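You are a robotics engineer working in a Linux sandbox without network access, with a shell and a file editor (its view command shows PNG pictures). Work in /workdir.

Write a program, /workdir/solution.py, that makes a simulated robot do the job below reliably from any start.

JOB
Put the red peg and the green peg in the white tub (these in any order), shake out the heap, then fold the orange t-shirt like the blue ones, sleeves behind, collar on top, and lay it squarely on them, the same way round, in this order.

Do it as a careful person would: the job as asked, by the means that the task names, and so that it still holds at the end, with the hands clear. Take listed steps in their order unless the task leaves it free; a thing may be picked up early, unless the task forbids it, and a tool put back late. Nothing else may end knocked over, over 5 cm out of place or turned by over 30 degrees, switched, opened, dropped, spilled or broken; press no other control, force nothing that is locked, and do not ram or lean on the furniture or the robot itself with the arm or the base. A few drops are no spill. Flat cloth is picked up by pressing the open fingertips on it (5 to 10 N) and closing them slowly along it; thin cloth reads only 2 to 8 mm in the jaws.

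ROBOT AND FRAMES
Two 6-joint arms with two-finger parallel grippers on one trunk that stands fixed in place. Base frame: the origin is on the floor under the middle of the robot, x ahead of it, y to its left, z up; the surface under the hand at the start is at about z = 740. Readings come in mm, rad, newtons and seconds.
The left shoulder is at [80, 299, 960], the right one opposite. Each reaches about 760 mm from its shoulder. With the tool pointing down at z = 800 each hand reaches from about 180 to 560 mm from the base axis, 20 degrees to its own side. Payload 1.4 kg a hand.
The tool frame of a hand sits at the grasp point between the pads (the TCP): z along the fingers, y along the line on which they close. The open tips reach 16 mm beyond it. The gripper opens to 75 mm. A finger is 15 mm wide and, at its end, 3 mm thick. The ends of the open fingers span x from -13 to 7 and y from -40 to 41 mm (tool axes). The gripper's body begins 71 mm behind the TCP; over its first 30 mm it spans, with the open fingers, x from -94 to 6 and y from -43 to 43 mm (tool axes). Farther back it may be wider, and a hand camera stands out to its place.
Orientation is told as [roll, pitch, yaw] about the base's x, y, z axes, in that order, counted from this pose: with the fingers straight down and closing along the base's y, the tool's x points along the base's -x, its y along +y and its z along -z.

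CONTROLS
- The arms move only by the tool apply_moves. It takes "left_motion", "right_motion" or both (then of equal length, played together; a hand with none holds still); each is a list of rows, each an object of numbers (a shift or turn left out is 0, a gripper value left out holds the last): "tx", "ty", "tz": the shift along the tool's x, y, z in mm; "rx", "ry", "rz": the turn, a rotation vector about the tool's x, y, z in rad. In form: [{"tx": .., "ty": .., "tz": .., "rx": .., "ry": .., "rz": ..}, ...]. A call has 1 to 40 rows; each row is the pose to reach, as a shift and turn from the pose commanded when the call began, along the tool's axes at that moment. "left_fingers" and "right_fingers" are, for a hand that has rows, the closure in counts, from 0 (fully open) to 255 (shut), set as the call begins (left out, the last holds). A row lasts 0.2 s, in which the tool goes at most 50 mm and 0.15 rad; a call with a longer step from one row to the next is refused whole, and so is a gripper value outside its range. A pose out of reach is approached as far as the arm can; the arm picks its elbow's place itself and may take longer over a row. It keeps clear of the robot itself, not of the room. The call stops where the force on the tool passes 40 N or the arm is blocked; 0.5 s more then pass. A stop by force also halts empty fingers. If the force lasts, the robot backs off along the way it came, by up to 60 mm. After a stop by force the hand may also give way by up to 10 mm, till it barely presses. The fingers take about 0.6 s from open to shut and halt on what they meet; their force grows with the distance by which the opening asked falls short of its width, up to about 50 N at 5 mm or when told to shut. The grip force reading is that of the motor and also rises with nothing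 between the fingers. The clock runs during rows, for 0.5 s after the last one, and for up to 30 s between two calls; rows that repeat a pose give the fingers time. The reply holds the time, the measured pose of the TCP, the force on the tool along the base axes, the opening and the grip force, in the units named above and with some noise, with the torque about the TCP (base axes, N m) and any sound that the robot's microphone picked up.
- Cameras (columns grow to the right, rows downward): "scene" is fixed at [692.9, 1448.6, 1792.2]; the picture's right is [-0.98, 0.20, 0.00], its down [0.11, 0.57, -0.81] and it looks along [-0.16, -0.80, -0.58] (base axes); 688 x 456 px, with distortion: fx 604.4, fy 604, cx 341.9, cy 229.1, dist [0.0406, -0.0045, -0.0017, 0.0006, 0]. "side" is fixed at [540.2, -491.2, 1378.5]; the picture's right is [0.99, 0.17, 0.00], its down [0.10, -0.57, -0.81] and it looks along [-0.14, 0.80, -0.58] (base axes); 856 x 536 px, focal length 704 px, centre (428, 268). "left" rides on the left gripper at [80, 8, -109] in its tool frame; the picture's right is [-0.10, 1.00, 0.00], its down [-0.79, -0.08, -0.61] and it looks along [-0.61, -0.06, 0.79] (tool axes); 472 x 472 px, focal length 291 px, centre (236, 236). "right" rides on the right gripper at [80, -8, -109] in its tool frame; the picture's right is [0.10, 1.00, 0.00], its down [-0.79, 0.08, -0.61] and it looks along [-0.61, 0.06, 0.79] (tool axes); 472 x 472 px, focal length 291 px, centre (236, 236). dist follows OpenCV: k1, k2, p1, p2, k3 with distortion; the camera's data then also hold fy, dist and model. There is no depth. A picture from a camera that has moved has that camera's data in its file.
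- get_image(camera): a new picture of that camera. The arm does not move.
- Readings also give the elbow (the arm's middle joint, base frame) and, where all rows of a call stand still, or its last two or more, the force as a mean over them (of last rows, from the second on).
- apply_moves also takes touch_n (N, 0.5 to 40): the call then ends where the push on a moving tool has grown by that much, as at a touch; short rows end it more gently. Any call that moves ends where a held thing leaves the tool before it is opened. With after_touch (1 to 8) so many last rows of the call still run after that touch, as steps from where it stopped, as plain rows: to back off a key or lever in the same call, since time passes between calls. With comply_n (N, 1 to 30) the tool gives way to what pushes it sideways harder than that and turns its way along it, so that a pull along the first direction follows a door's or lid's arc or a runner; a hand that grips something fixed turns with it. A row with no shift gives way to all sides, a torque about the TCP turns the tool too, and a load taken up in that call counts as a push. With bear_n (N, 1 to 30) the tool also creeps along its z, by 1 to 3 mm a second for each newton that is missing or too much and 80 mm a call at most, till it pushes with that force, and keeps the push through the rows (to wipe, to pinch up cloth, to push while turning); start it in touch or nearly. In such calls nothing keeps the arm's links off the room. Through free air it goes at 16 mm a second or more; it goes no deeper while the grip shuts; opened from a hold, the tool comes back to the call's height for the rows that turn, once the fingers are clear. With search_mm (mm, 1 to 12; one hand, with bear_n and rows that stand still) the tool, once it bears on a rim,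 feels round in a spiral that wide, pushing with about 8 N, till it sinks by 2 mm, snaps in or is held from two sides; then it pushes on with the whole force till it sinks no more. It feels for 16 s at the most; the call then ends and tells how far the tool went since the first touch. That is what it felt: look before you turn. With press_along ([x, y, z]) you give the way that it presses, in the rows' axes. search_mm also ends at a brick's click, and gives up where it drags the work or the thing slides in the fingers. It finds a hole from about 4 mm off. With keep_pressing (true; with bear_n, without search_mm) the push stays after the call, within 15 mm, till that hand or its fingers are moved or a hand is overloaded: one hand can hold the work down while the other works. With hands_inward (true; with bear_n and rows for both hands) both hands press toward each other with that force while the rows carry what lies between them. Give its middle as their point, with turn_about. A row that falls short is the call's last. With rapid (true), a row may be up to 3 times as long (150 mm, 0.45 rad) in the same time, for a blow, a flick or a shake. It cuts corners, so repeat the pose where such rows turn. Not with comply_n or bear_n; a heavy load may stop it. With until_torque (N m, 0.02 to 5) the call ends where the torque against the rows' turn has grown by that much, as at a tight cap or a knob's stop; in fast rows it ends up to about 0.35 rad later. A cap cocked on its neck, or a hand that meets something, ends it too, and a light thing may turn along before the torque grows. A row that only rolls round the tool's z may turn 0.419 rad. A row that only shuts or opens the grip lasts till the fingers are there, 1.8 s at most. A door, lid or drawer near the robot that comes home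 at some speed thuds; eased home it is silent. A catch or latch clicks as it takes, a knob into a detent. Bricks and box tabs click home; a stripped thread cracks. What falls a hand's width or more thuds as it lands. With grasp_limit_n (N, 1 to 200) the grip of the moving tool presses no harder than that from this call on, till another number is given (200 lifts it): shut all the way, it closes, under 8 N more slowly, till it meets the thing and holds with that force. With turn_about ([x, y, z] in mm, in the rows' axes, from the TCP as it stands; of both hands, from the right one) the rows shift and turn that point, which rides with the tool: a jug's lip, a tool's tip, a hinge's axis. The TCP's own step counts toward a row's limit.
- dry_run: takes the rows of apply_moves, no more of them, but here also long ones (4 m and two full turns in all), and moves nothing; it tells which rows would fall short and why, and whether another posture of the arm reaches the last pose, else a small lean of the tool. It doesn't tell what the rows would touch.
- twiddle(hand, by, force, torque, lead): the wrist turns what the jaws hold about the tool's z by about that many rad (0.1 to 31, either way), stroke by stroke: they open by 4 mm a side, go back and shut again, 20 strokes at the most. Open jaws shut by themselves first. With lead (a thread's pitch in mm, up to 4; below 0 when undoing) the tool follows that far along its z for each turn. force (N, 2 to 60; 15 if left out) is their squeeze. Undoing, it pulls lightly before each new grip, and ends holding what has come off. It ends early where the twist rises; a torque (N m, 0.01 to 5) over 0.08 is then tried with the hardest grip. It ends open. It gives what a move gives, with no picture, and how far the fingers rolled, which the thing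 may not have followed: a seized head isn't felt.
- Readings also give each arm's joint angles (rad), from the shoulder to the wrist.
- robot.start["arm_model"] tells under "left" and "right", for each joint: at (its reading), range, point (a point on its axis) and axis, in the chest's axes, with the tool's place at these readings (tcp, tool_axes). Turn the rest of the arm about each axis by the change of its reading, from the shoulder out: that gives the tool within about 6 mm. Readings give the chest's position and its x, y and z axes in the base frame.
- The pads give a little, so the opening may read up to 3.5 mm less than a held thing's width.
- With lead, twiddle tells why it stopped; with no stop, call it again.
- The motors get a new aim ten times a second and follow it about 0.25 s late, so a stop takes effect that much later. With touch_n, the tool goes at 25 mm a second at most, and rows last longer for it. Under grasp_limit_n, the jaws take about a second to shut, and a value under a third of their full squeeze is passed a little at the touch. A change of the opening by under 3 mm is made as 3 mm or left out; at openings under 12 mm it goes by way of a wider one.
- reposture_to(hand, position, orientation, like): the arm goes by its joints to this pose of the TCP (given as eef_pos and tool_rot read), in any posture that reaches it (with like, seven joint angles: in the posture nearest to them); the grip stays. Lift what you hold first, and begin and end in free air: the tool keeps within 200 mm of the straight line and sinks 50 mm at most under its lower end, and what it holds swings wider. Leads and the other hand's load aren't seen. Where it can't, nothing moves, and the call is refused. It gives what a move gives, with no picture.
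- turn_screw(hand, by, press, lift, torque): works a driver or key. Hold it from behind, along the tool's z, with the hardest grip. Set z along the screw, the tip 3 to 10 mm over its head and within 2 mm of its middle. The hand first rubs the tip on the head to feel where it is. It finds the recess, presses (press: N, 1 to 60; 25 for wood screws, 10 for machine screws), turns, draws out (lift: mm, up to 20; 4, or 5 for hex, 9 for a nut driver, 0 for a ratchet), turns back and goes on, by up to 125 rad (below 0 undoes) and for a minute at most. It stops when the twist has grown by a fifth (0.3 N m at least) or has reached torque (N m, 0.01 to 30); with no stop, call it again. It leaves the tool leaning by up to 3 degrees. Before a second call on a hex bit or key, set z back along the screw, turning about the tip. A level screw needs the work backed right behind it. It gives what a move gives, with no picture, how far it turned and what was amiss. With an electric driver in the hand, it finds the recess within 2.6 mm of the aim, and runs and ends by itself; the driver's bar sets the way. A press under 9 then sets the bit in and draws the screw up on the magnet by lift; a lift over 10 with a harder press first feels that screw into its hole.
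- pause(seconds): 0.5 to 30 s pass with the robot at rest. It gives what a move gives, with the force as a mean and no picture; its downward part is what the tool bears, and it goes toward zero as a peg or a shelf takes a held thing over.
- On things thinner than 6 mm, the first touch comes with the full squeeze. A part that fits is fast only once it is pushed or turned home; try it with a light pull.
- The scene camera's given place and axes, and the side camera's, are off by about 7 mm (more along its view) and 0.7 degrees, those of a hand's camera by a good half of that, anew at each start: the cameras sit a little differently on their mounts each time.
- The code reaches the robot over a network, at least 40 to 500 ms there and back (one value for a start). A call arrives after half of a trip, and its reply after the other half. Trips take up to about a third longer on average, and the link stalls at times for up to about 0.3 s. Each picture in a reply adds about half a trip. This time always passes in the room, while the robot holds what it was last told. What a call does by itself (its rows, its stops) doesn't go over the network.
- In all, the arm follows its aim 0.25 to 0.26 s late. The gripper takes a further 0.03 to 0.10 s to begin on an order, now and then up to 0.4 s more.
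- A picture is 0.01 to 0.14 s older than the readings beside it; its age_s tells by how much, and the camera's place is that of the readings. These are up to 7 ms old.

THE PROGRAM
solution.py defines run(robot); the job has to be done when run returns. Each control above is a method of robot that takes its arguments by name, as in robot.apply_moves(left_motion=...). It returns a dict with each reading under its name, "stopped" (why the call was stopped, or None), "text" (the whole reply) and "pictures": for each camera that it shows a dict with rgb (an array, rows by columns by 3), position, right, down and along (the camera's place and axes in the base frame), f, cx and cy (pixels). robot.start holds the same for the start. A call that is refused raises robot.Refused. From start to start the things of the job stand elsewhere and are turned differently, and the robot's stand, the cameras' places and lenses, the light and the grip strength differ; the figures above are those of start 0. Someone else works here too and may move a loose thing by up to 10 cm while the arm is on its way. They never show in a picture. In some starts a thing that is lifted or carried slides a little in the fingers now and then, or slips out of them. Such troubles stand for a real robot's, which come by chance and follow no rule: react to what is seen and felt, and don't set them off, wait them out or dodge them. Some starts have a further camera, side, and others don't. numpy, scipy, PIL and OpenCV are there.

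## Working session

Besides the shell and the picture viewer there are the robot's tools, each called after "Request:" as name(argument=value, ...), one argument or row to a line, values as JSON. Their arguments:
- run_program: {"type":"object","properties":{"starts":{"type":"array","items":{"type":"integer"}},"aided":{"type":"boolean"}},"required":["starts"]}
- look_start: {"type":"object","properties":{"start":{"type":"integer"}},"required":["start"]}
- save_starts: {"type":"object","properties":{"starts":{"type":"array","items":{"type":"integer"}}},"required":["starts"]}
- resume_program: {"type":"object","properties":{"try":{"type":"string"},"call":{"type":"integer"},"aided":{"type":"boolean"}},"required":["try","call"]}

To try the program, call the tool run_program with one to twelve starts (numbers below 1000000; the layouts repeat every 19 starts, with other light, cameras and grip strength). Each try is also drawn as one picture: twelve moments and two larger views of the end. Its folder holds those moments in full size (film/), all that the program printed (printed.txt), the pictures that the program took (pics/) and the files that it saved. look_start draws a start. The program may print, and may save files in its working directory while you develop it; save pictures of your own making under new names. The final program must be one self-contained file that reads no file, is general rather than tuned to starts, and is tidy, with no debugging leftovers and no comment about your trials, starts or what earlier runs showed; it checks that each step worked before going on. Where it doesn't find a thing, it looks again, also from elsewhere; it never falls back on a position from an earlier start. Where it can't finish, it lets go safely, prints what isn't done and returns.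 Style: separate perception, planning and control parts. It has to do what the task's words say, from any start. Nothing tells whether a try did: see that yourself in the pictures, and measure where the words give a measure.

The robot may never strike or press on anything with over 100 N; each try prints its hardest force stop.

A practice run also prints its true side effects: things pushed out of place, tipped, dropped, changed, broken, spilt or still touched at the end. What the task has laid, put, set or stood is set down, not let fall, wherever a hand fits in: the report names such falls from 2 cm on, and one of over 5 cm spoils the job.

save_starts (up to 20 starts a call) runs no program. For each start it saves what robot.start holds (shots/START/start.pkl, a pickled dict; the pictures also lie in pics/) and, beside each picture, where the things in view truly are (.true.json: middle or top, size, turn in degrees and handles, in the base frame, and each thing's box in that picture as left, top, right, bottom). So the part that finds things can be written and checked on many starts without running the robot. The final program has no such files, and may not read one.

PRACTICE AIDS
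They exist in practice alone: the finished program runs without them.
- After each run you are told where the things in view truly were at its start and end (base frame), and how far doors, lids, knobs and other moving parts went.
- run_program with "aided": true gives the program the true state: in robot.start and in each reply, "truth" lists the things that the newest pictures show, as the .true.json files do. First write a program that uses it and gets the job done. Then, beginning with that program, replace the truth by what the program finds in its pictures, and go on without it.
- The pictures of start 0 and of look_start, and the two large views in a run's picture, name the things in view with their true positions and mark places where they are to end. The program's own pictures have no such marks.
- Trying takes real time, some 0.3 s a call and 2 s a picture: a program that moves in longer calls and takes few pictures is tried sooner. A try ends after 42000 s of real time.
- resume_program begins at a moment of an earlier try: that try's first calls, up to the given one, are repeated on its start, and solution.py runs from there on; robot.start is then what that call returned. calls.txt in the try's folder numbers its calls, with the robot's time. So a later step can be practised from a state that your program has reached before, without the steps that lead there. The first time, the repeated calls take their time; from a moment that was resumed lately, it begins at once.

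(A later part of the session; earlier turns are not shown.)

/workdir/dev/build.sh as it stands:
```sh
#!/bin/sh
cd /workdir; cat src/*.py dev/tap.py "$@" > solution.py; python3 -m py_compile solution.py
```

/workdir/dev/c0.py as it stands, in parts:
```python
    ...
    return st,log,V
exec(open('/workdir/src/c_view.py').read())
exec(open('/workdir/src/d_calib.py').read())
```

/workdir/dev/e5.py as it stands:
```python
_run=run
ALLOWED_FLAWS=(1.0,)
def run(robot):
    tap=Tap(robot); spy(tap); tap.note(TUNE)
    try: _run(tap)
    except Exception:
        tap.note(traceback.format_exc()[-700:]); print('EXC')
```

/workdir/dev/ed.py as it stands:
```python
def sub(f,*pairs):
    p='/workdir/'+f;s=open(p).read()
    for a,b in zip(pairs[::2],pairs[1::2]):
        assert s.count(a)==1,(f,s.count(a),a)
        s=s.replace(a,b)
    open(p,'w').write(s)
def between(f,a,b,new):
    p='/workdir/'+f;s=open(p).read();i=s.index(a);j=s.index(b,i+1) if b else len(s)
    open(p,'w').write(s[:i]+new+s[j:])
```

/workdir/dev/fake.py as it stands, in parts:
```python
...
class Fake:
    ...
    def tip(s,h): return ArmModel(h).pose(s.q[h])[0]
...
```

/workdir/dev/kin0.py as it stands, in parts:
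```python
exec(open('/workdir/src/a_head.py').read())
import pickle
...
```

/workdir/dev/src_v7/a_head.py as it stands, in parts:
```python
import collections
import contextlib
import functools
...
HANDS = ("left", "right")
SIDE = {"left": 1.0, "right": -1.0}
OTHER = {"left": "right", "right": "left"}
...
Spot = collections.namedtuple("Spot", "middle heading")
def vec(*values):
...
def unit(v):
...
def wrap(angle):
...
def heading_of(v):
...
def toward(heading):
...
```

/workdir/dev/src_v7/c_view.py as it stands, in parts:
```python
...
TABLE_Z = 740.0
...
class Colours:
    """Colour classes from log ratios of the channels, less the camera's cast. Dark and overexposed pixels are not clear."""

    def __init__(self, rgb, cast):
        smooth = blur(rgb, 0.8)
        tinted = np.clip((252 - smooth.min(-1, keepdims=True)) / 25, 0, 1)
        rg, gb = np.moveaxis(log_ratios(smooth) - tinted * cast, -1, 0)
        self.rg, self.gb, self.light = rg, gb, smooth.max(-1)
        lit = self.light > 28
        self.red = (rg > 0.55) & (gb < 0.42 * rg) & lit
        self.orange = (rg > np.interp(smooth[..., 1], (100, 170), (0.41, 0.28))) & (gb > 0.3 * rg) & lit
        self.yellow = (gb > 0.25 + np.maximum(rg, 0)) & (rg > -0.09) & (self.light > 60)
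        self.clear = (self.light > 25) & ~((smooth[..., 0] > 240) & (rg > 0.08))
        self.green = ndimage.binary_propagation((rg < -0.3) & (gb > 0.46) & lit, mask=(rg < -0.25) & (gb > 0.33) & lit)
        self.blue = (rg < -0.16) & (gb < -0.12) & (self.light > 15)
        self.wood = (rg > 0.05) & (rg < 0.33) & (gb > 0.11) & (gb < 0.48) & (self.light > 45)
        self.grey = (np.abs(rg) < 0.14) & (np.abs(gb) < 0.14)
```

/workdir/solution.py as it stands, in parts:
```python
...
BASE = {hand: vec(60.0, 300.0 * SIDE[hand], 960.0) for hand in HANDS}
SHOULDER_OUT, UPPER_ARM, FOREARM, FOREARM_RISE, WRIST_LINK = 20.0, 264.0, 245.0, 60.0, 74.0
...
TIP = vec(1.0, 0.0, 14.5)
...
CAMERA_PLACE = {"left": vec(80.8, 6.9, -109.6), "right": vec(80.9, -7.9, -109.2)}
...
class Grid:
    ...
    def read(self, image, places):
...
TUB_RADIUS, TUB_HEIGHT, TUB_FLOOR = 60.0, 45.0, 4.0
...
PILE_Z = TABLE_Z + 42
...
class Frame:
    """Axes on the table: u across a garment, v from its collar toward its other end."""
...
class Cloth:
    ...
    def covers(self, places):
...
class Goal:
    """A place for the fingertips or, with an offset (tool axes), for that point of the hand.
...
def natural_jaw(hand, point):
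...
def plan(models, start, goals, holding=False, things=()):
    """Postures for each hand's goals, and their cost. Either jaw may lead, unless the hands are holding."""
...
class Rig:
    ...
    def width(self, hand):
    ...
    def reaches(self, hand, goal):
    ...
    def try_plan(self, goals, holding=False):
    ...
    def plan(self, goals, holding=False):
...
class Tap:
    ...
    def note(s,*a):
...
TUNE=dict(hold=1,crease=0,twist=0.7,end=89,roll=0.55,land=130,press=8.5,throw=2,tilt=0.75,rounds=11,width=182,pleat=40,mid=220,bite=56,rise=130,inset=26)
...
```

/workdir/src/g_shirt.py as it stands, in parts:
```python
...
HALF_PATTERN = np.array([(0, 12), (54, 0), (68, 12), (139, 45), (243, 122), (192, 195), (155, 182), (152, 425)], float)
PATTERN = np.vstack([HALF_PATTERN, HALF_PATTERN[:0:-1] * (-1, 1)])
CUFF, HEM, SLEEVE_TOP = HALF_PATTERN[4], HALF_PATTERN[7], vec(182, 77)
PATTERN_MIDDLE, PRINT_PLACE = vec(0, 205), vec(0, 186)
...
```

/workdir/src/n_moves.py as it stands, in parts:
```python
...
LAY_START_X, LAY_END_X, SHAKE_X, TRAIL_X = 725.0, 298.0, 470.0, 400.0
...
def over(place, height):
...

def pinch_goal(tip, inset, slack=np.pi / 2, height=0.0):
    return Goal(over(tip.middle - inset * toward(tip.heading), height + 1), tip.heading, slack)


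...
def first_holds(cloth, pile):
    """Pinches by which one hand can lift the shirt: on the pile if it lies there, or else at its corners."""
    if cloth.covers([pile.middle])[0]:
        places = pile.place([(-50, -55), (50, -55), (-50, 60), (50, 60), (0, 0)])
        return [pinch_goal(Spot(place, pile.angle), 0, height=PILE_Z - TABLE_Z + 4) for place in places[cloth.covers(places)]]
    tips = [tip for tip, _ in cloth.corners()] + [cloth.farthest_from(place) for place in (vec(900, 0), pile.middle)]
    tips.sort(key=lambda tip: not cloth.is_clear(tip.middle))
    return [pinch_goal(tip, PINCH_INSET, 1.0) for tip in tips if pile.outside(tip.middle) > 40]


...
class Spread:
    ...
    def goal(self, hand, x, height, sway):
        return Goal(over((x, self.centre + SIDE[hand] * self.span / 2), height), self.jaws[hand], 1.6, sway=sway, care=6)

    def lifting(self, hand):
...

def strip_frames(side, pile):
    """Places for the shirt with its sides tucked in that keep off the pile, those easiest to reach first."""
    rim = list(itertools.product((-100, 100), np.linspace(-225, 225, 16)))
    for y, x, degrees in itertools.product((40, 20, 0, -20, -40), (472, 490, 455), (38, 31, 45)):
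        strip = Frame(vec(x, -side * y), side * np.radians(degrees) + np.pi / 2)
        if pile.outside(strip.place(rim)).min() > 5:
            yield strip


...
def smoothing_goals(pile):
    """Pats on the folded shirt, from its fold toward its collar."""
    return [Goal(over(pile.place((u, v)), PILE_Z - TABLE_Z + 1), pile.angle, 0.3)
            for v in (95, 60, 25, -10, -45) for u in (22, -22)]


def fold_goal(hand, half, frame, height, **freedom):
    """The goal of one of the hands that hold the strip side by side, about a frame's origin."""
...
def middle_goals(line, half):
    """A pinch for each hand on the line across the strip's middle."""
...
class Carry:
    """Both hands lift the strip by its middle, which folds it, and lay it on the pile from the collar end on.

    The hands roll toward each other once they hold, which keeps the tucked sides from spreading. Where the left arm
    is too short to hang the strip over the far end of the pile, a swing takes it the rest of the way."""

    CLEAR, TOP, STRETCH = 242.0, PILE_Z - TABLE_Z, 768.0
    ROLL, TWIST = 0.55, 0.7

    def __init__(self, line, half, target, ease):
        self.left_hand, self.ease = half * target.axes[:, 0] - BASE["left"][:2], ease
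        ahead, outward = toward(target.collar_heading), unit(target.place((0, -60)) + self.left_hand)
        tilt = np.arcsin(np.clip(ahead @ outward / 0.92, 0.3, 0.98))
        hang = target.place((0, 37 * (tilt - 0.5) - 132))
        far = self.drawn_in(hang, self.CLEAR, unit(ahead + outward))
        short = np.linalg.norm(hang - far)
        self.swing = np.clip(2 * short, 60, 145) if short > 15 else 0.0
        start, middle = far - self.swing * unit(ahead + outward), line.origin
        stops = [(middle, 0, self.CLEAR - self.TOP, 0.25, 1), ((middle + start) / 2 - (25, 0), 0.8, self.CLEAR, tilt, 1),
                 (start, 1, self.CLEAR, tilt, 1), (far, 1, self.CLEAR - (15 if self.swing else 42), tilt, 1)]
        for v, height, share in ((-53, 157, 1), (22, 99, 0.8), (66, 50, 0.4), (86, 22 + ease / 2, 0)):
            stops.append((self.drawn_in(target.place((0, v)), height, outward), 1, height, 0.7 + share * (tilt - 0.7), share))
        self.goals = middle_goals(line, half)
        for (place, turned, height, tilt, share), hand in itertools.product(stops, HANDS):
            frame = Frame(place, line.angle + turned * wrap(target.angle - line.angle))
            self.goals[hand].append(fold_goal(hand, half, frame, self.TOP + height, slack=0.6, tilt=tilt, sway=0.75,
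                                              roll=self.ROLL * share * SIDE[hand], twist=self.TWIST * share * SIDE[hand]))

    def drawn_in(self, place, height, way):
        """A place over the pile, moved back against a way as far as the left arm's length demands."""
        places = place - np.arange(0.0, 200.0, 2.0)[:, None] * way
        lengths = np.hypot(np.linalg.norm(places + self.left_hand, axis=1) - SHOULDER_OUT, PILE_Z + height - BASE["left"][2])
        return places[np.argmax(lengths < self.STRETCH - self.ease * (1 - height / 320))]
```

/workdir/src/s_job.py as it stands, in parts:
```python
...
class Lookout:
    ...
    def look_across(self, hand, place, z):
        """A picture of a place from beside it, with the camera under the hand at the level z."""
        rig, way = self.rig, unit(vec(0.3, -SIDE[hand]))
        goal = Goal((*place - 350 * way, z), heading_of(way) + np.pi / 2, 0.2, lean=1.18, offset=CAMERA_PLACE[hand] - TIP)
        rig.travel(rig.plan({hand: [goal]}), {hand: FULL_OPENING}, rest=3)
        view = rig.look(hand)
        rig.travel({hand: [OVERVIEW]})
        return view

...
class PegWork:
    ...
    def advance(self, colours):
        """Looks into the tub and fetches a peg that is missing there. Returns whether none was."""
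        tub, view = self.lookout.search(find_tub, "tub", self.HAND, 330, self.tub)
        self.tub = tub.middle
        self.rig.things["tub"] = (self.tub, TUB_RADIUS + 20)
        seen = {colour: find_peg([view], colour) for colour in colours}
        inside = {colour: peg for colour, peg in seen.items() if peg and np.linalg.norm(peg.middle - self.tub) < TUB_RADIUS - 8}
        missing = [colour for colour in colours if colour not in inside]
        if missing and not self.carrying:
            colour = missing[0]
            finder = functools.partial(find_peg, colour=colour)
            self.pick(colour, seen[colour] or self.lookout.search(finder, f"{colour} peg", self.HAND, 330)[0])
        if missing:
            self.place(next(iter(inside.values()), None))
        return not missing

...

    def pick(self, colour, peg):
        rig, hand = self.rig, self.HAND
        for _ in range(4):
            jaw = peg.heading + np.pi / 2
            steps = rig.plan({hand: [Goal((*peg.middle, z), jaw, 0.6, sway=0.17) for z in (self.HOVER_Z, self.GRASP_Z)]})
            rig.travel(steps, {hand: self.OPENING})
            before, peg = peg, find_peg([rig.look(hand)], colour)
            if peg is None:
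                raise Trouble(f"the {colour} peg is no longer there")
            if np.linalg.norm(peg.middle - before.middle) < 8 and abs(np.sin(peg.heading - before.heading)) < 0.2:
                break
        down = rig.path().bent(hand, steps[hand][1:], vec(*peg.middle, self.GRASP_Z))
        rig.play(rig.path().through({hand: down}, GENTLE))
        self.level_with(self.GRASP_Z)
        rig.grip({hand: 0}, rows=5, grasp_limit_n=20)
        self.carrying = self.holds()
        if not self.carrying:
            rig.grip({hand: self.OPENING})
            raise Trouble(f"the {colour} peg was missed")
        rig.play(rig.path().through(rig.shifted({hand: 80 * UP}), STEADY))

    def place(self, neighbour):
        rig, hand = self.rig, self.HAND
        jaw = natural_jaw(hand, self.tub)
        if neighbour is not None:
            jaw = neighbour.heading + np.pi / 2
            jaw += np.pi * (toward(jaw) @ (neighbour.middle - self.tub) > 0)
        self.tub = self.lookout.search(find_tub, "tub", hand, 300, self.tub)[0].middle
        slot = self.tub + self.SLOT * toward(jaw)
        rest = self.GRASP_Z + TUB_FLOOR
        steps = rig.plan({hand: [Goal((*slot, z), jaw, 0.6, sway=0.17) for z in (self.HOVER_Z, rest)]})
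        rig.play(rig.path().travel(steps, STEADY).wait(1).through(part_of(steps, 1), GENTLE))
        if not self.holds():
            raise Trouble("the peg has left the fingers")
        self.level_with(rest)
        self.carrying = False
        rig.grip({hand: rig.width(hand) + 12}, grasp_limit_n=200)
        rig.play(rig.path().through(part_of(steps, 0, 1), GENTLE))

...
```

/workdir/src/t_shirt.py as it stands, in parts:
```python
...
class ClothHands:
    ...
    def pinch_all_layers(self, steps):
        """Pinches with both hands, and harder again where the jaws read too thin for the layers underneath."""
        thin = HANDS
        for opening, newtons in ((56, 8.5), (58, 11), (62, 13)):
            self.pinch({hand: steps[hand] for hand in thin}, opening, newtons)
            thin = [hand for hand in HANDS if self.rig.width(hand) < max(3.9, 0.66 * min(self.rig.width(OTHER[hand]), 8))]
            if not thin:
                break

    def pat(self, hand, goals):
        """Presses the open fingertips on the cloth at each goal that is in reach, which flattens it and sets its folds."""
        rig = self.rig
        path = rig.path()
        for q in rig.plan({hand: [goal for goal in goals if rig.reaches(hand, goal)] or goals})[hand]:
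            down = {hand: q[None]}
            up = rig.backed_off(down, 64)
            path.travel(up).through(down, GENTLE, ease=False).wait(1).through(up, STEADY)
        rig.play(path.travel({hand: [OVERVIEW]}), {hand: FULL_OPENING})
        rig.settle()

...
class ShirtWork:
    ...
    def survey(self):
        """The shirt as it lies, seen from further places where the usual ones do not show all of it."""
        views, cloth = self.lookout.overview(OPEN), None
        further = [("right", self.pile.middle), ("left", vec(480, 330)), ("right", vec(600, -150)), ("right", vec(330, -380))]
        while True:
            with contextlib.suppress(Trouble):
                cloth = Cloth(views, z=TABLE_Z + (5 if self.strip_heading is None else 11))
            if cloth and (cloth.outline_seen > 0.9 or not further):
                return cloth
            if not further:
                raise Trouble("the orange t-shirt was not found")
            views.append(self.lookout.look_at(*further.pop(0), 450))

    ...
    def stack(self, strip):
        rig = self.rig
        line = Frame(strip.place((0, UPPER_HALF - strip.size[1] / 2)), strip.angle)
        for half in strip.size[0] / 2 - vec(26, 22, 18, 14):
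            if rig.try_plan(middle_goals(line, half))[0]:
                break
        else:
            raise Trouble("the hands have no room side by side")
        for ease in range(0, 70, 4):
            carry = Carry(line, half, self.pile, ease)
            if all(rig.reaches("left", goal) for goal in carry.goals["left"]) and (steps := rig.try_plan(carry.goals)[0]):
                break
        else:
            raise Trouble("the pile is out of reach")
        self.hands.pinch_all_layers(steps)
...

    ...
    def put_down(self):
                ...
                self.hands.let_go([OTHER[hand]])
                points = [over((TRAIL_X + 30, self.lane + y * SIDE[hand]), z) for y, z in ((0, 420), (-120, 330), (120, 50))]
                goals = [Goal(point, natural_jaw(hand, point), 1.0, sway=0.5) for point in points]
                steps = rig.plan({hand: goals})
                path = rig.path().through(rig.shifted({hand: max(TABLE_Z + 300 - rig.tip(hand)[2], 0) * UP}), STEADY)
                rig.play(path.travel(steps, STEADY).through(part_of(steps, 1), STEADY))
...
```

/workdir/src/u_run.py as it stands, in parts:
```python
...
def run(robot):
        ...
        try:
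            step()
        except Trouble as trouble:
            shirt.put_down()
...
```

```bash
cd /workdir && python3 - <<'E'
exec(open('/workdir/dev/ed.py').read())
sub('src/c_view.py','''    """Colour classes from log ratios of the channels, less the camera's cast. Dark and overexposed pixels are not clear."""''',
'''    """Colour classes from log ratios of the channels, less the camera's cast. Clear is neither dark nor overexposed."""''')
sub('src/n_moves.py',
'''        return [pinch_goal(Spot(place, pile.angle), 0, height=PILE_Z - TABLE_Z + 4) for place in places[cloth.covers(places)]]
''','''        return [Goal((*place, PILE_Z + 5), pile.angle, np.pi / 2) for place in places[cloth.covers(places)]]
''',
'''def pinch_goal(tip, inset, slack=np.pi / 2, height=0.0):
    return Goal(over(tip.middle - inset * toward(tip.heading), height + 1), tip.heading, slack)''',
'''def pinch_goal(tip, inset, slack=np.pi / 2):
    return Goal(over(tip.middle - inset * toward(tip.heading), 1), tip.heading, slack)''',
'''        return Goal(over((x, self.centre + SIDE[hand] * self.span / 2), height), self.jaws[hand], 1.6, sway=sway, care=6)
''','''        y = self.centre + SIDE[hand] * self.span / 2
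        return Goal(over((x, y), height), self.jaws[hand], 1.6, sway=sway, care=6)
''',
'''Goal(over(pile.place((u, v)), PILE_Z - TABLE_Z + 1), pile.angle, 0.3)
            for v''','''Goal((*pile.place((u, v)), PILE_Z + 1), pile.angle, 0.3)
            for v''')
between('src/n_moves.py','    CLEAR, TOP, STRETCH',None,'''    CLEAR, TOP, STRETCH = 242.0, PILE_Z - TABLE_Z, 768.0
    ROLL, TWIST = 0.55, 0.7
    Stop = collections.namedtuple("Stop", "place turned height tilt rolled")

    def __init__(self, line, half, pile, ease):
        self.left_hand, self.ease = half * pile.axes[:, 0] - BASE["left"][:2], ease
        ahead, outward = toward(pile.collar_heading), unit(pile.place((0, -60)) + self.left_hand)
        tilt = np.arcsin(np.clip(ahead @ outward / 0.92, 0.3, 0.98))
        hang = pile.place((0, 37 * (tilt - 0.5) - 132))
        far = self.drawn_in(hang, self.CLEAR, unit(ahead + outward))
        short = np.linalg.norm(hang - far)
        self.swing = np.clip(2 * short, 60, 145) if short > 15 else 0.0
        start = far - self.swing * unit(ahead + outward)
        stops = [self.Stop(line.origin, 0, self.CLEAR - self.TOP, 0.25, 1),
                 self.Stop((line.origin + start) / 2 - (25, 0), 0.8, self.CLEAR, tilt, 1),
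                 self.Stop(start, 1, self.CLEAR, tilt, 1),
                 self.Stop(far, 1, self.CLEAR - (15 if self.swing else 42), tilt, 1)]
        for v, height, rolled in ((-53, 157, 1), (22, 99, 0.8), (66, 50, 0.4), (86, 22 + ease / 2, 0)):
            place = self.drawn_in(pile.place((0, v)), height, outward)
            stops.append(self.Stop(place, 1, height, 0.7 + rolled * (tilt - 0.7), rolled))
        self.goals = middle_goals(line, half)
        for stop, hand in itertools.product(stops, HANDS):
            frame = Frame(stop.place, line.angle + stop.turned * wrap(pile.angle - line.angle))
            inward = stop.rolled * SIDE[hand]
            self.goals[hand].append(fold_goal(hand, half, frame, self.TOP + stop.height, slack=0.6, tilt=stop.tilt,
                                              sway=0.75, roll=self.ROLL * inward, twist=self.TWIST * inward))

    def drawn_in(self, place, height, way):
        """A place over the pile, moved back against a way as far as the left arm's length demands."""
        places = place - np.arange(0.0, 200.0, 2.0)[:, None] * way
        out = np.linalg.norm(places + self.left_hand, axis=1) - SHOULDER_OUT
        lengths = np.hypot(out, PILE_Z + height - BASE["left"][2])
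        return places[np.argmax(lengths < self.STRETCH - self.ease * (1 - height / 320))]
''')
sub('src/s_job.py',
'''        goal = Goal((*place - 350 * way, z), heading_of(way) + np.pi / 2, 0.2, lean=1.18, offset=CAMERA_PLACE[hand] - TIP)
''','''        goal = Goal((*place - 350 * way, z), heading_of(way) + np.pi / 2, 0.2, lean=1.18,
                    offset=CAMERA_PLACE[hand] - TIP)
''',
'''        inside = {colour: peg for colour, peg in seen.items() if peg and np.linalg.norm(peg.middle - self.tub) < TUB_RADIUS - 8}
''','''        inside = {colour: peg for colour, peg in seen.items()
                  if peg and np.linalg.norm(peg.middle - self.tub) < TUB_RADIUS - 8}
''',
'''            steps = rig.plan({hand: [Goal((*peg.middle, z), jaw, 0.6, sway=0.17) for z in (self.HOVER_Z, self.GRASP_Z)]})
''','''            steps = self.descent(peg.middle, self.GRASP_Z, peg.heading + np.pi / 2)
''','''            jaw = peg.heading + np.pi / 2
''','',
'''        steps = rig.plan({hand: [Goal((*slot, z), jaw, 0.6, sway=0.17) for z in (self.HOVER_Z, rest)]})
''','''        steps = self.descent(slot, rest, jaw)
''',
'''    def pick(self, colour, peg):''','''    def descent(self, place, z, jaw):
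        """The postures over a place and down at it."""
        return self.rig.plan({self.HAND: [Goal((*place, level), jaw, 0.6, sway=0.17) for level in (self.HOVER_Z, z)]})

    def pick(self, colour, peg):''')
sub('src/t_shirt.py',
'''            thin = [hand for hand in HANDS if self.rig.width(hand) < max(3.9, 0.66 * min(self.rig.width(OTHER[hand]), 8))]
''','''            widths = {hand: self.rig.width(hand) for hand in HANDS}
            thin = [hand for hand in HANDS if widths[hand] < max(3.9, 0.66 * min(widths[OTHER[hand]], 8))]
''',
'''"""Presses the open fingertips on the cloth at each goal that is in reach, which flattens it and sets its folds."""''',
'''"""Presses the open fingertips on the cloth at each goal in reach, which flattens it and sets its folds."""''',
'''        further = [("right", self.pile.middle), ("left", vec(480, 330)), ("right", vec(600, -150)), ("right", vec(330, -380))]
''','''        further = [("right", self.pile.middle), ("left", vec(480, 330)), ("right", vec(600, -150)),
                   ("right", vec(330, -380))]
''',
'''            if all(rig.reaches("left", goal) for goal in carry.goals["left"]) and (steps := rig.try_plan(carry.goals)[0]):
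''','''            steps = all(rig.reaches("left", goal) for goal in carry.goals["left"]) and rig.try_plan(carry.goals)[0]
            if steps:
''',
'''                points = [over((TRAIL_X + 30, self.lane + y * SIDE[hand]), z) for y, z in ((0, 420), (-120, 330), (120, 50))]
                goals = [Goal(point, natural_jaw(hand, point), 1.0, sway=0.5) for point in points]
                steps = rig.plan({hand: goals})
''','''                steps = rig.plan({hand: put_down_goals(hand, self.lane)})
''')
sub('src/n_moves.py','''def strip_frames(side, pile):''','''def put_down_goals(hand, lane):
    """One hand takes the hanging shirt to the lane and lowers it onto the table."""
    points = [over((TRAIL_X + 30, lane + y * SIDE[hand]), height) for y, height in ((0, 420), (-120, 330), (120, 50))]
    return [Goal(point, natural_jaw(hand, point), 1.0, sway=0.5) for point in points]


def strip_frames(side, pile):''')
sub('src/u_run.py','except Trouble as trouble:','except (Trouble, ValueError, cv2.error) as trouble:')
sub('src/a_head.py','import collections\n','''"""Puts two pegs in a tub, then shakes out a t-shirt, folds it and lays it on a pile of folded ones.

The parts, in order: arm geometry, perception (hand-camera pictures), planning (postures, paths and the ways in which the
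shirt is moved) and control. Lengths are in mm and angles in rad; places are (x, y) and points (x, y, z) in the base frame.
"""
import collections
''')
sub('src/a_head.py','''The parts, in order: arm geometry, perception (hand-camera pictures), planning (postures, paths and the ways in which the
shirt is moved) and control. Lengths are in mm and angles in rad; places are (x, y) and points (x, y, z) in the base frame.
''','''The parts, in order: arm geometry, perception (from the hand cameras), planning (postures, paths and the ways in which
the shirt is moved) and control. Lengths are in mm and angles in rad; places are (x, y) and points (x, y, z) in the base
frame.
''')
sub('dev/e5.py','''ALLOWED_FLAWS=(1.0,)
''','','; tap.note(TUNE)','')
E
awk 'length>120{print FILENAME": "FNR": "length}' src/*.py; cat src/*.py > solution.py; python3 -m pyflakes solution.py 2>&1 | head; cat dev/fake.py | head -70; timeout 500 python3 dev/fake.py 1 2>&1 | tail -20
```

```text
python3.13: No module named pyflakes
# kinematic fake robot with a crude shirt: flat pattern that is folded by reflection / re-laid
import sys,os,pickle,time
os.makedirs('/tmp/f_start%s'%sys.argv[1],exist_ok=True);os.chdir('/tmp/f_start%s'%sys.argv[1])
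exec(open('/workdir/dev/c1.py').read())
ref=Run('005_start0');N=int(sys.argv[1]);rng=np.random.default_rng(N)
exec(compile(open('/workdir/solution.py').read(),'/workdir/solution.py','exec'))
class Fake:
    class Refused(Exception): pass
    def __init__(s):
        s.start=pickle.load(open(f'/workdir/shots/0/start.pkl','rb')); s.r=dict(s.start); s.q={h:np.delete(s.r[h+'_joint angles'],2) for h in HANDS}; s.t=0
        s.g=Grid((100,920),(-700,520),2,745); s.uv=PATTERN_GRID.to_table(pixels_of(PATTERN_MASK)); s.P=(s.uv-PATTERN_MIDDLE)*0.4@flat_turn(rng.uniform(0,6.3)).T+(580,rng.uniform(-50,50)); s.sun=False; s.lays=0
        s.pile=Frame(vec(rng.uniform(455,505),rng.uniform(-430,-330)),np.radians(rng.uniform(-25,30)+90)); s.truth=None; s.held={}; s.top=0; s.gap=99
    def tip(s,h): return ArmModel(h).pose(s.q[h])[0]
    def let_go(s):
        now={h:s.tip(h)[:2] for h in s.held}
        if len(now)==2 and s.top>400:
            s.lays+=1; y=np.mean([p[1] for p in now.values()])
            if s.lays==1:
                s.P=Frame(vec(200,y),-np.pi/2).place(s.uv); s.P[:,0]=295+np.abs(s.P[:,0]-295); s.sun=N%2==0
            else:
                left=now['left'][0]<now['right'][0]; a=np.radians(175 if left else 5)+rng.normal()*0.04; s.sun=s.lays>2 or N%3==0
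                s.P=(s.uv-PATTERN_MIDDLE)@flat_turn(a).T+(445+rng.normal()*6,y+(60 if left else -60))
        elif len(now)==2 and np.linalg.norm(now['left']-now['right'])>250:
            m=np.mean(list(now.values()),0); left=s.P[s.uv[:,1]<50,1].mean()>s.P[:,1].mean(); s.P=(np.clip(s.uv-(0,222),(-85,-999),(85,999))*(-1 if left else 1)+(65,0))@flat_turn(heading_of(now['left']-now['right'])-np.pi/2).T+m
        elif now: s.P=s.pile.place(np.mgrid[-90:90:2,-110:110:2].reshape(2,-1).T)
        s.held={}; s.top=0
    def apply_moves(s,**kw):
        if any(kw.get(h+'_fingers',255)<255 for h in s.held): s.let_go()
        QQ={h:s.q[h][None] for h in HANDS}
        for h in HANDS:
            if h+'_motion' not in kw: continue
            if kw.get(h+'_fingers')==255: s.held[h]=s.tip(h)[:2]
            p,R=forward(h,s.q[h]); n=len(kw[h+'_motion']); Q=[s.q[h]]
            for row in kw[h+'_motion']:
                v=list(row.values()); q=inverse(h,p+R@v[:3],R@turn(v[3:])); assert joint_room(q)>-1e-6,q; Q.append(q)
            assert row_load(h,np.array(Q))<=(3.05 if kw.get('rapid') else 1.02),row_load(h,np.array(Q))
            if room_gap(h,np.array(Q)).min()<0: print('ROOM',round(s.t),room_gap(h,np.array(Q)).min())
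            s.q[h]=q; s.r[h+'_joint angles']=np.insert(q,2,0); QQ[h]=np.array(Q)
            if h in s.held: s.top=max(s.top,s.tip(h)[2]-740)
            if h+'_fingers' in kw: s.r[h+'_width']=max(4,75-75*kw[h+'_fingers']/255)
        if arm_gap(QQ['left'],QQ['right']).min()<0: print('ARMS',round(s.t),arm_gap(QQ['left'],QQ['right']).min())
        s.t+=n*.2+.8; s.r['clock']=s.t
        if len(sys.argv)>2: print('move',n,[k for k in kw if 'motion' not in k],[s.tip(h).round().astype(int).tolist() for h in HANDS])
        s.r['stopped']=None; return dict(s.r,pictures={})
    def reposture_to(s,**kw): return dict(s.r,pictures={})
    def get_image(s,camera):
        s.t+=.4;p=dict(s.start['pictures'][camera])
        if camera in HANDS:
            pos,ax=ArmModel(camera).camera_pose(s.q[camera]); p.update(position=pos,right=ax[0],down=ax[1],along=ax[2])
        v=View(camera,p);H,W=v.rgb.shape[:2];px=np.dstack(np.meshgrid(np.arange(W),np.arange(H)));im=np.zeros((H,W,3),np.uint8)+np.uint8((160,135,108))
        def paint(m,z,c):
            uv=s.g.to_pixels(v.on_level(px,z)).astype(np.float32); im[cv2.remap(m.astype(np.uint8),uv[...,0],uv[...,1],cv2.INTER_NEAREST)>0]=c
        def dots(P):
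            m=np.zeros(s.g.shape,bool);k=s.g.to_pixels(P).round().astype(int);m[k[:,1],k[:,0]]=1;return shrink(grow(m,2),2)
        paint(s.g.fill(s.pile.place([(-88,106),(88,106),(88,-92),(54,-106),(0,-94),(-54,-106),(-88,-92)])),776,(70,120,190))
        on=s.P[:,1].mean()<-280
        paint(dots(s.P),792 if on else 745,(200,100,62))
        if s.sun and not on: paint(dots(s.P[np.linalg.norm(s.uv-PRINT_PLACE,axis=1)<25]),745,(230,210,70))
        if on: paint(dots(s.P[np.linalg.norm(s.P-s.pile.place((0,65)),axis=1)<25]),792,(230,210,70))
        p['rgb']=im; return dict(stopped=None,text='',pictures={camera:p},truth=s.truth)
def cal(self):
    for h in HANDS: self.rig.models[h].hidden=ref.models[h].hidden
    self.first_views+=self.overview()
def stow(s,c): s.tub=vec(520,400); return True
find_collar=lambda c,b:(0.0,0.8)
Lookout.calibrate=cal; PegWork.stow=stow
t=time.time();run(Fake());print(open('notes.txt').read()[-int(os.environ.get('L',2500)):],round(time.time()-t))
[16 29s 0m] lay {l,r}
[22 40s 0m] S2 Cloth(1146)
[22 40s 0m] lay_again Cloth(1146) Lay([202.  27.] -90 m0.05)
[24 47s 0m]   pinched ('l', [577, -80], 'jaw', 69, 'w', 4) ('r', [323, -202], 'jaw', 78, 'w', 4)
[24 47s 0m] lay {l,r}
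[30 62s 0m] S3 Cloth(1400)
[30 62s 0m] lay_again Cloth(1400) Lay([ 468. -172.] 8 m0.10)
[32 68s 0m]   pinched ('l', [561, 258], 'jaw', 53, 'w', 4) ('r', [630, -61], 'jaw', 133, 'w', 4)
[32 68s 0m] lay {l,r}
[38 79s 0m] S4 Cloth(1400 sun)
[38 79s 0m] tuck_sides Cloth(1400 sun) Frame([ 469. -192.] 6)
[40 87s 0m]   pinched ('l', [335, 206], 'jaw', 6, 'w', 4) ('r', [376, -168], 'jaw', 6, 'w', 4)
[45 103s 0m] Box([ 473. -336.] [190. 229.] -7)
[48 106s 0m] S5 Cloth(684 sun)
[48 106s 0m] stack Box([471.  28.] [166. 415.] -38 over 4 fill 0.99)
[48 106s 0m] slant 0 swing 60.0 half 57 l 0/30/-0 42/72/24 49/93/32 0/37/40 r 0/-23/0 -52/-48/29 -50/-54/27 -0/-15/40
[52 113s 0m]   pinched ('l', [485, 89], 'jaw', -38, 'w', 4) ('r', [415, -1], 'jaw', 142, 'w', 4)
[64 131s 0m] END e0.50 s0.28 o0.09 c0.48 m0.96 f3.00 p0.00
[64 131s 0m] put_down
 4
```

```bash
cd /workdir && dev/build.sh dev/spy.py dev/e5.py && for n in 1 2; do L=700 timeout 250 python3 dev/fake.py $n 2>&1 | tail -12 | cut -c1-200; done; cat dev/t61.py | head -30; python3 - <<'E'
import ast,re,collections
s=''.join(open(f).read() for f in sorted(__import__('glob').glob('/workdir/src/*.py')))
t=ast.parse(s);names=set()
for n in ast.walk(t):
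    if isinstance(n,(ast.FunctionDef,ast.ClassDef)): names.add(n.name)
    if isinstance(n,ast.Name) and isinstance(n.ctx,ast.Store): names.add(n.id)
    if isinstance(n,ast.Attribute) and isinstance(n.ctx,ast.Store): names.add(n.attr)
    if isinstance(n,ast.arg): names.add(n.arg)
c=collections.Counter(re.findall(r'\w+',s))
print([n for n in names if c[n]<2])
E
```

```text
[30 63s 0m] lay_again Cloth(1400) Lay([ 468. -172.] 8 m0.10)
[32 69s 0m]   pinched ('l', [561, 258], 'jaw', 53, 'w', 4) ('r', [630, -61], 'jaw', 133, 'w', 4)
[32 69s 0m] lay {l,r}
[38 80s 0m] S4 Cloth(1400 sun)
[38 80s 0m] tuck_sides Cloth(1400 sun) Frame([ 469. -192.] 6)
[40 88s 0m]   pinched ('l', [336, 206], 'jaw', 6, 'w', 4) ('r', [377, -168], 'jaw', 6, 'w', 4)
[45 104s 0m] Box([ 473. -336.] [190. 229.] -7)
[48 108s 0m] S5 Cloth(682 sun)
[50 123s 0m] stack Box([467.  19.] [166. 414.] -38 over 4 fill 1.00)
[52 128s 0m]   pinched ('l', [488, 74], 'jaw', -38, 'w', 4) ('r', [419, -16], 'jaw', 142, 'w', 4)
[67 174s 0m] END e0.57 s0.40 o0.06 c0.01 m0.00 f0.37 h-0.64
 4
[33 70s 0m] lay_again Cloth(1400) Lay([ 487. -256.] 10 m0.10)
[35 77s 0m]   pinched ('l', [557, 176], 'jaw', 53, 'w', 4) ('r', [640, -137], 'jaw', 134, 'w', 4)
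[35 77s 0m] lay {l,r}
[41 89s 0m] S4 Cloth(1400 sun)
[41 89s 0m] tuck_sides Cloth(1400 sun) Frame([ 470. -259.] 6)
[43 97s 0m]   pinched ('l', [334, 139], 'jaw', 7, 'w', 4) ('r', [378, -236], 'jaw', 7, 'w', 4)
[48 113s 0m] Box([ 506. -419.] [191. 230.] 7)
[51 117s 0m] S5 Cloth(682 sun)
[53 131s 0m] stack Box([468.  18.] [166. 415.] -38 over 3 fill 0.99)
[55 137s 0m]   pinched ('l', [490, 73], 'jaw', -38, 'w', 4) ('r', [420, -16], 'jaw', 142, 'w', 4)
[70 182s 0m] END e0.56 s0.43 o0.05 c0.03 m0.00 f0.37 h-0.63
 4
exec(open('/workdir/dev/c1.py').read())
exec(open('/workdir/dev/spy.py').read().split('def fmt')[0])
P={}
for f in sorted(glob.glob('/workdir/runs/0[013]*/notes.txt')):
    l=[l for l in open(f) if '] Box' in l];n=int(f.split('runs/')[1][:3])
    if l and n in (9,16,32):
        v=list(map(float,re.findall(r'-?[\d.]+',l[0].split('Box')[1])[:5]));p=Patch(vec(*v[:2]),np.radians(v[4]+90),vec(189,229))
        if n<32: p=Patch(p.place((0,-11)),p.angle,p.size)
        P[int(f.split('start')[1].split('/')[0])%19]=p
class R:
    start=pickle.load(open('/workdir/shots/0/start.pkl','rb'))
rig=Rig(R);rig.aim={h:OVERVIEW for h in HANDS}
def carry_for(pile,hd):
    line=Frame(vec(468,-np.sign(hd)*-24*-1),np.radians(hd+90));rig.things={'pile':(pile.middle,155)}
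    for ease in range(0,70,4):
        c=Carry(line,57,pile,ease)
        if all(rig.reaches('left',g) for g in c.goals['left']) and (st:=rig.try_plan(c.goals)[0]): return ease,c,st
    return None,None,None
if sys.argv[0].endswith('t61.py'):
  print(len(P),[(k,*p.middle.round().astype(int).tolist(),round(np.degrees(wrap(p.collar_heading)))) for k,p in sorted(P.items())])
  for a in sys.argv[1:]:
    TUNE.update(eval('dict(%s)'%a));t=time.time()
    print(a,' '.join('%s/%s'%(e,c and round(c.swing)) for k,p in sorted(P.items()) for e,c,st in [carry_for(p,38 if k%2 else -38)]),round(time.time()-t))
['CUFF']
```

```bash
cd /workdir && python3 - <<'E'
exec(open('/workdir/dev/ed.py').read())
sub('src/g_shirt.py','CUFF, HEM, SLEEVE_TOP = HALF_PATTERN[4], HALF_PATTERN[7], vec(182, 77)','HEM, SLEEVE_TOP = HALF_PATTERN[-1], vec(182, 77)')
sub('dev/t61.py',"TUNE.update(eval('dict(%s)'%a));","")
E
python3 dev/t61.py x; dev/build.sh dev/spy.py dev/e5.py
```

```text
19 [(0, 511, -384, 27), (1, 498, -395, -24), (2, 463, -398, 29), (3, 488, -408, 17), (4, 464, -376, -14), (5, 488, -384, 30), (6, 464, -371, 8), (7, 494, -361, -15), (8, 482, -372, 9), (9, 476, -356, 6), (10, 471, -379, -5), (11, 492, -432, 16), (12, 482, -401, -6), (13, 482, -403, 18), (14, 475, -344, 0), (15, 458, -326, -17), (16, 465, -371, -6), (17, 456, -375, 0), (18, 459, -356, -21)]
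x 8/0 0/145 8/0 0/80 0/108 0/0 0/0 0/124 0/60 0/0 0/96 12/140 0/145 0/60 0/0 0/0 0/76 0/60 0/84 4
```

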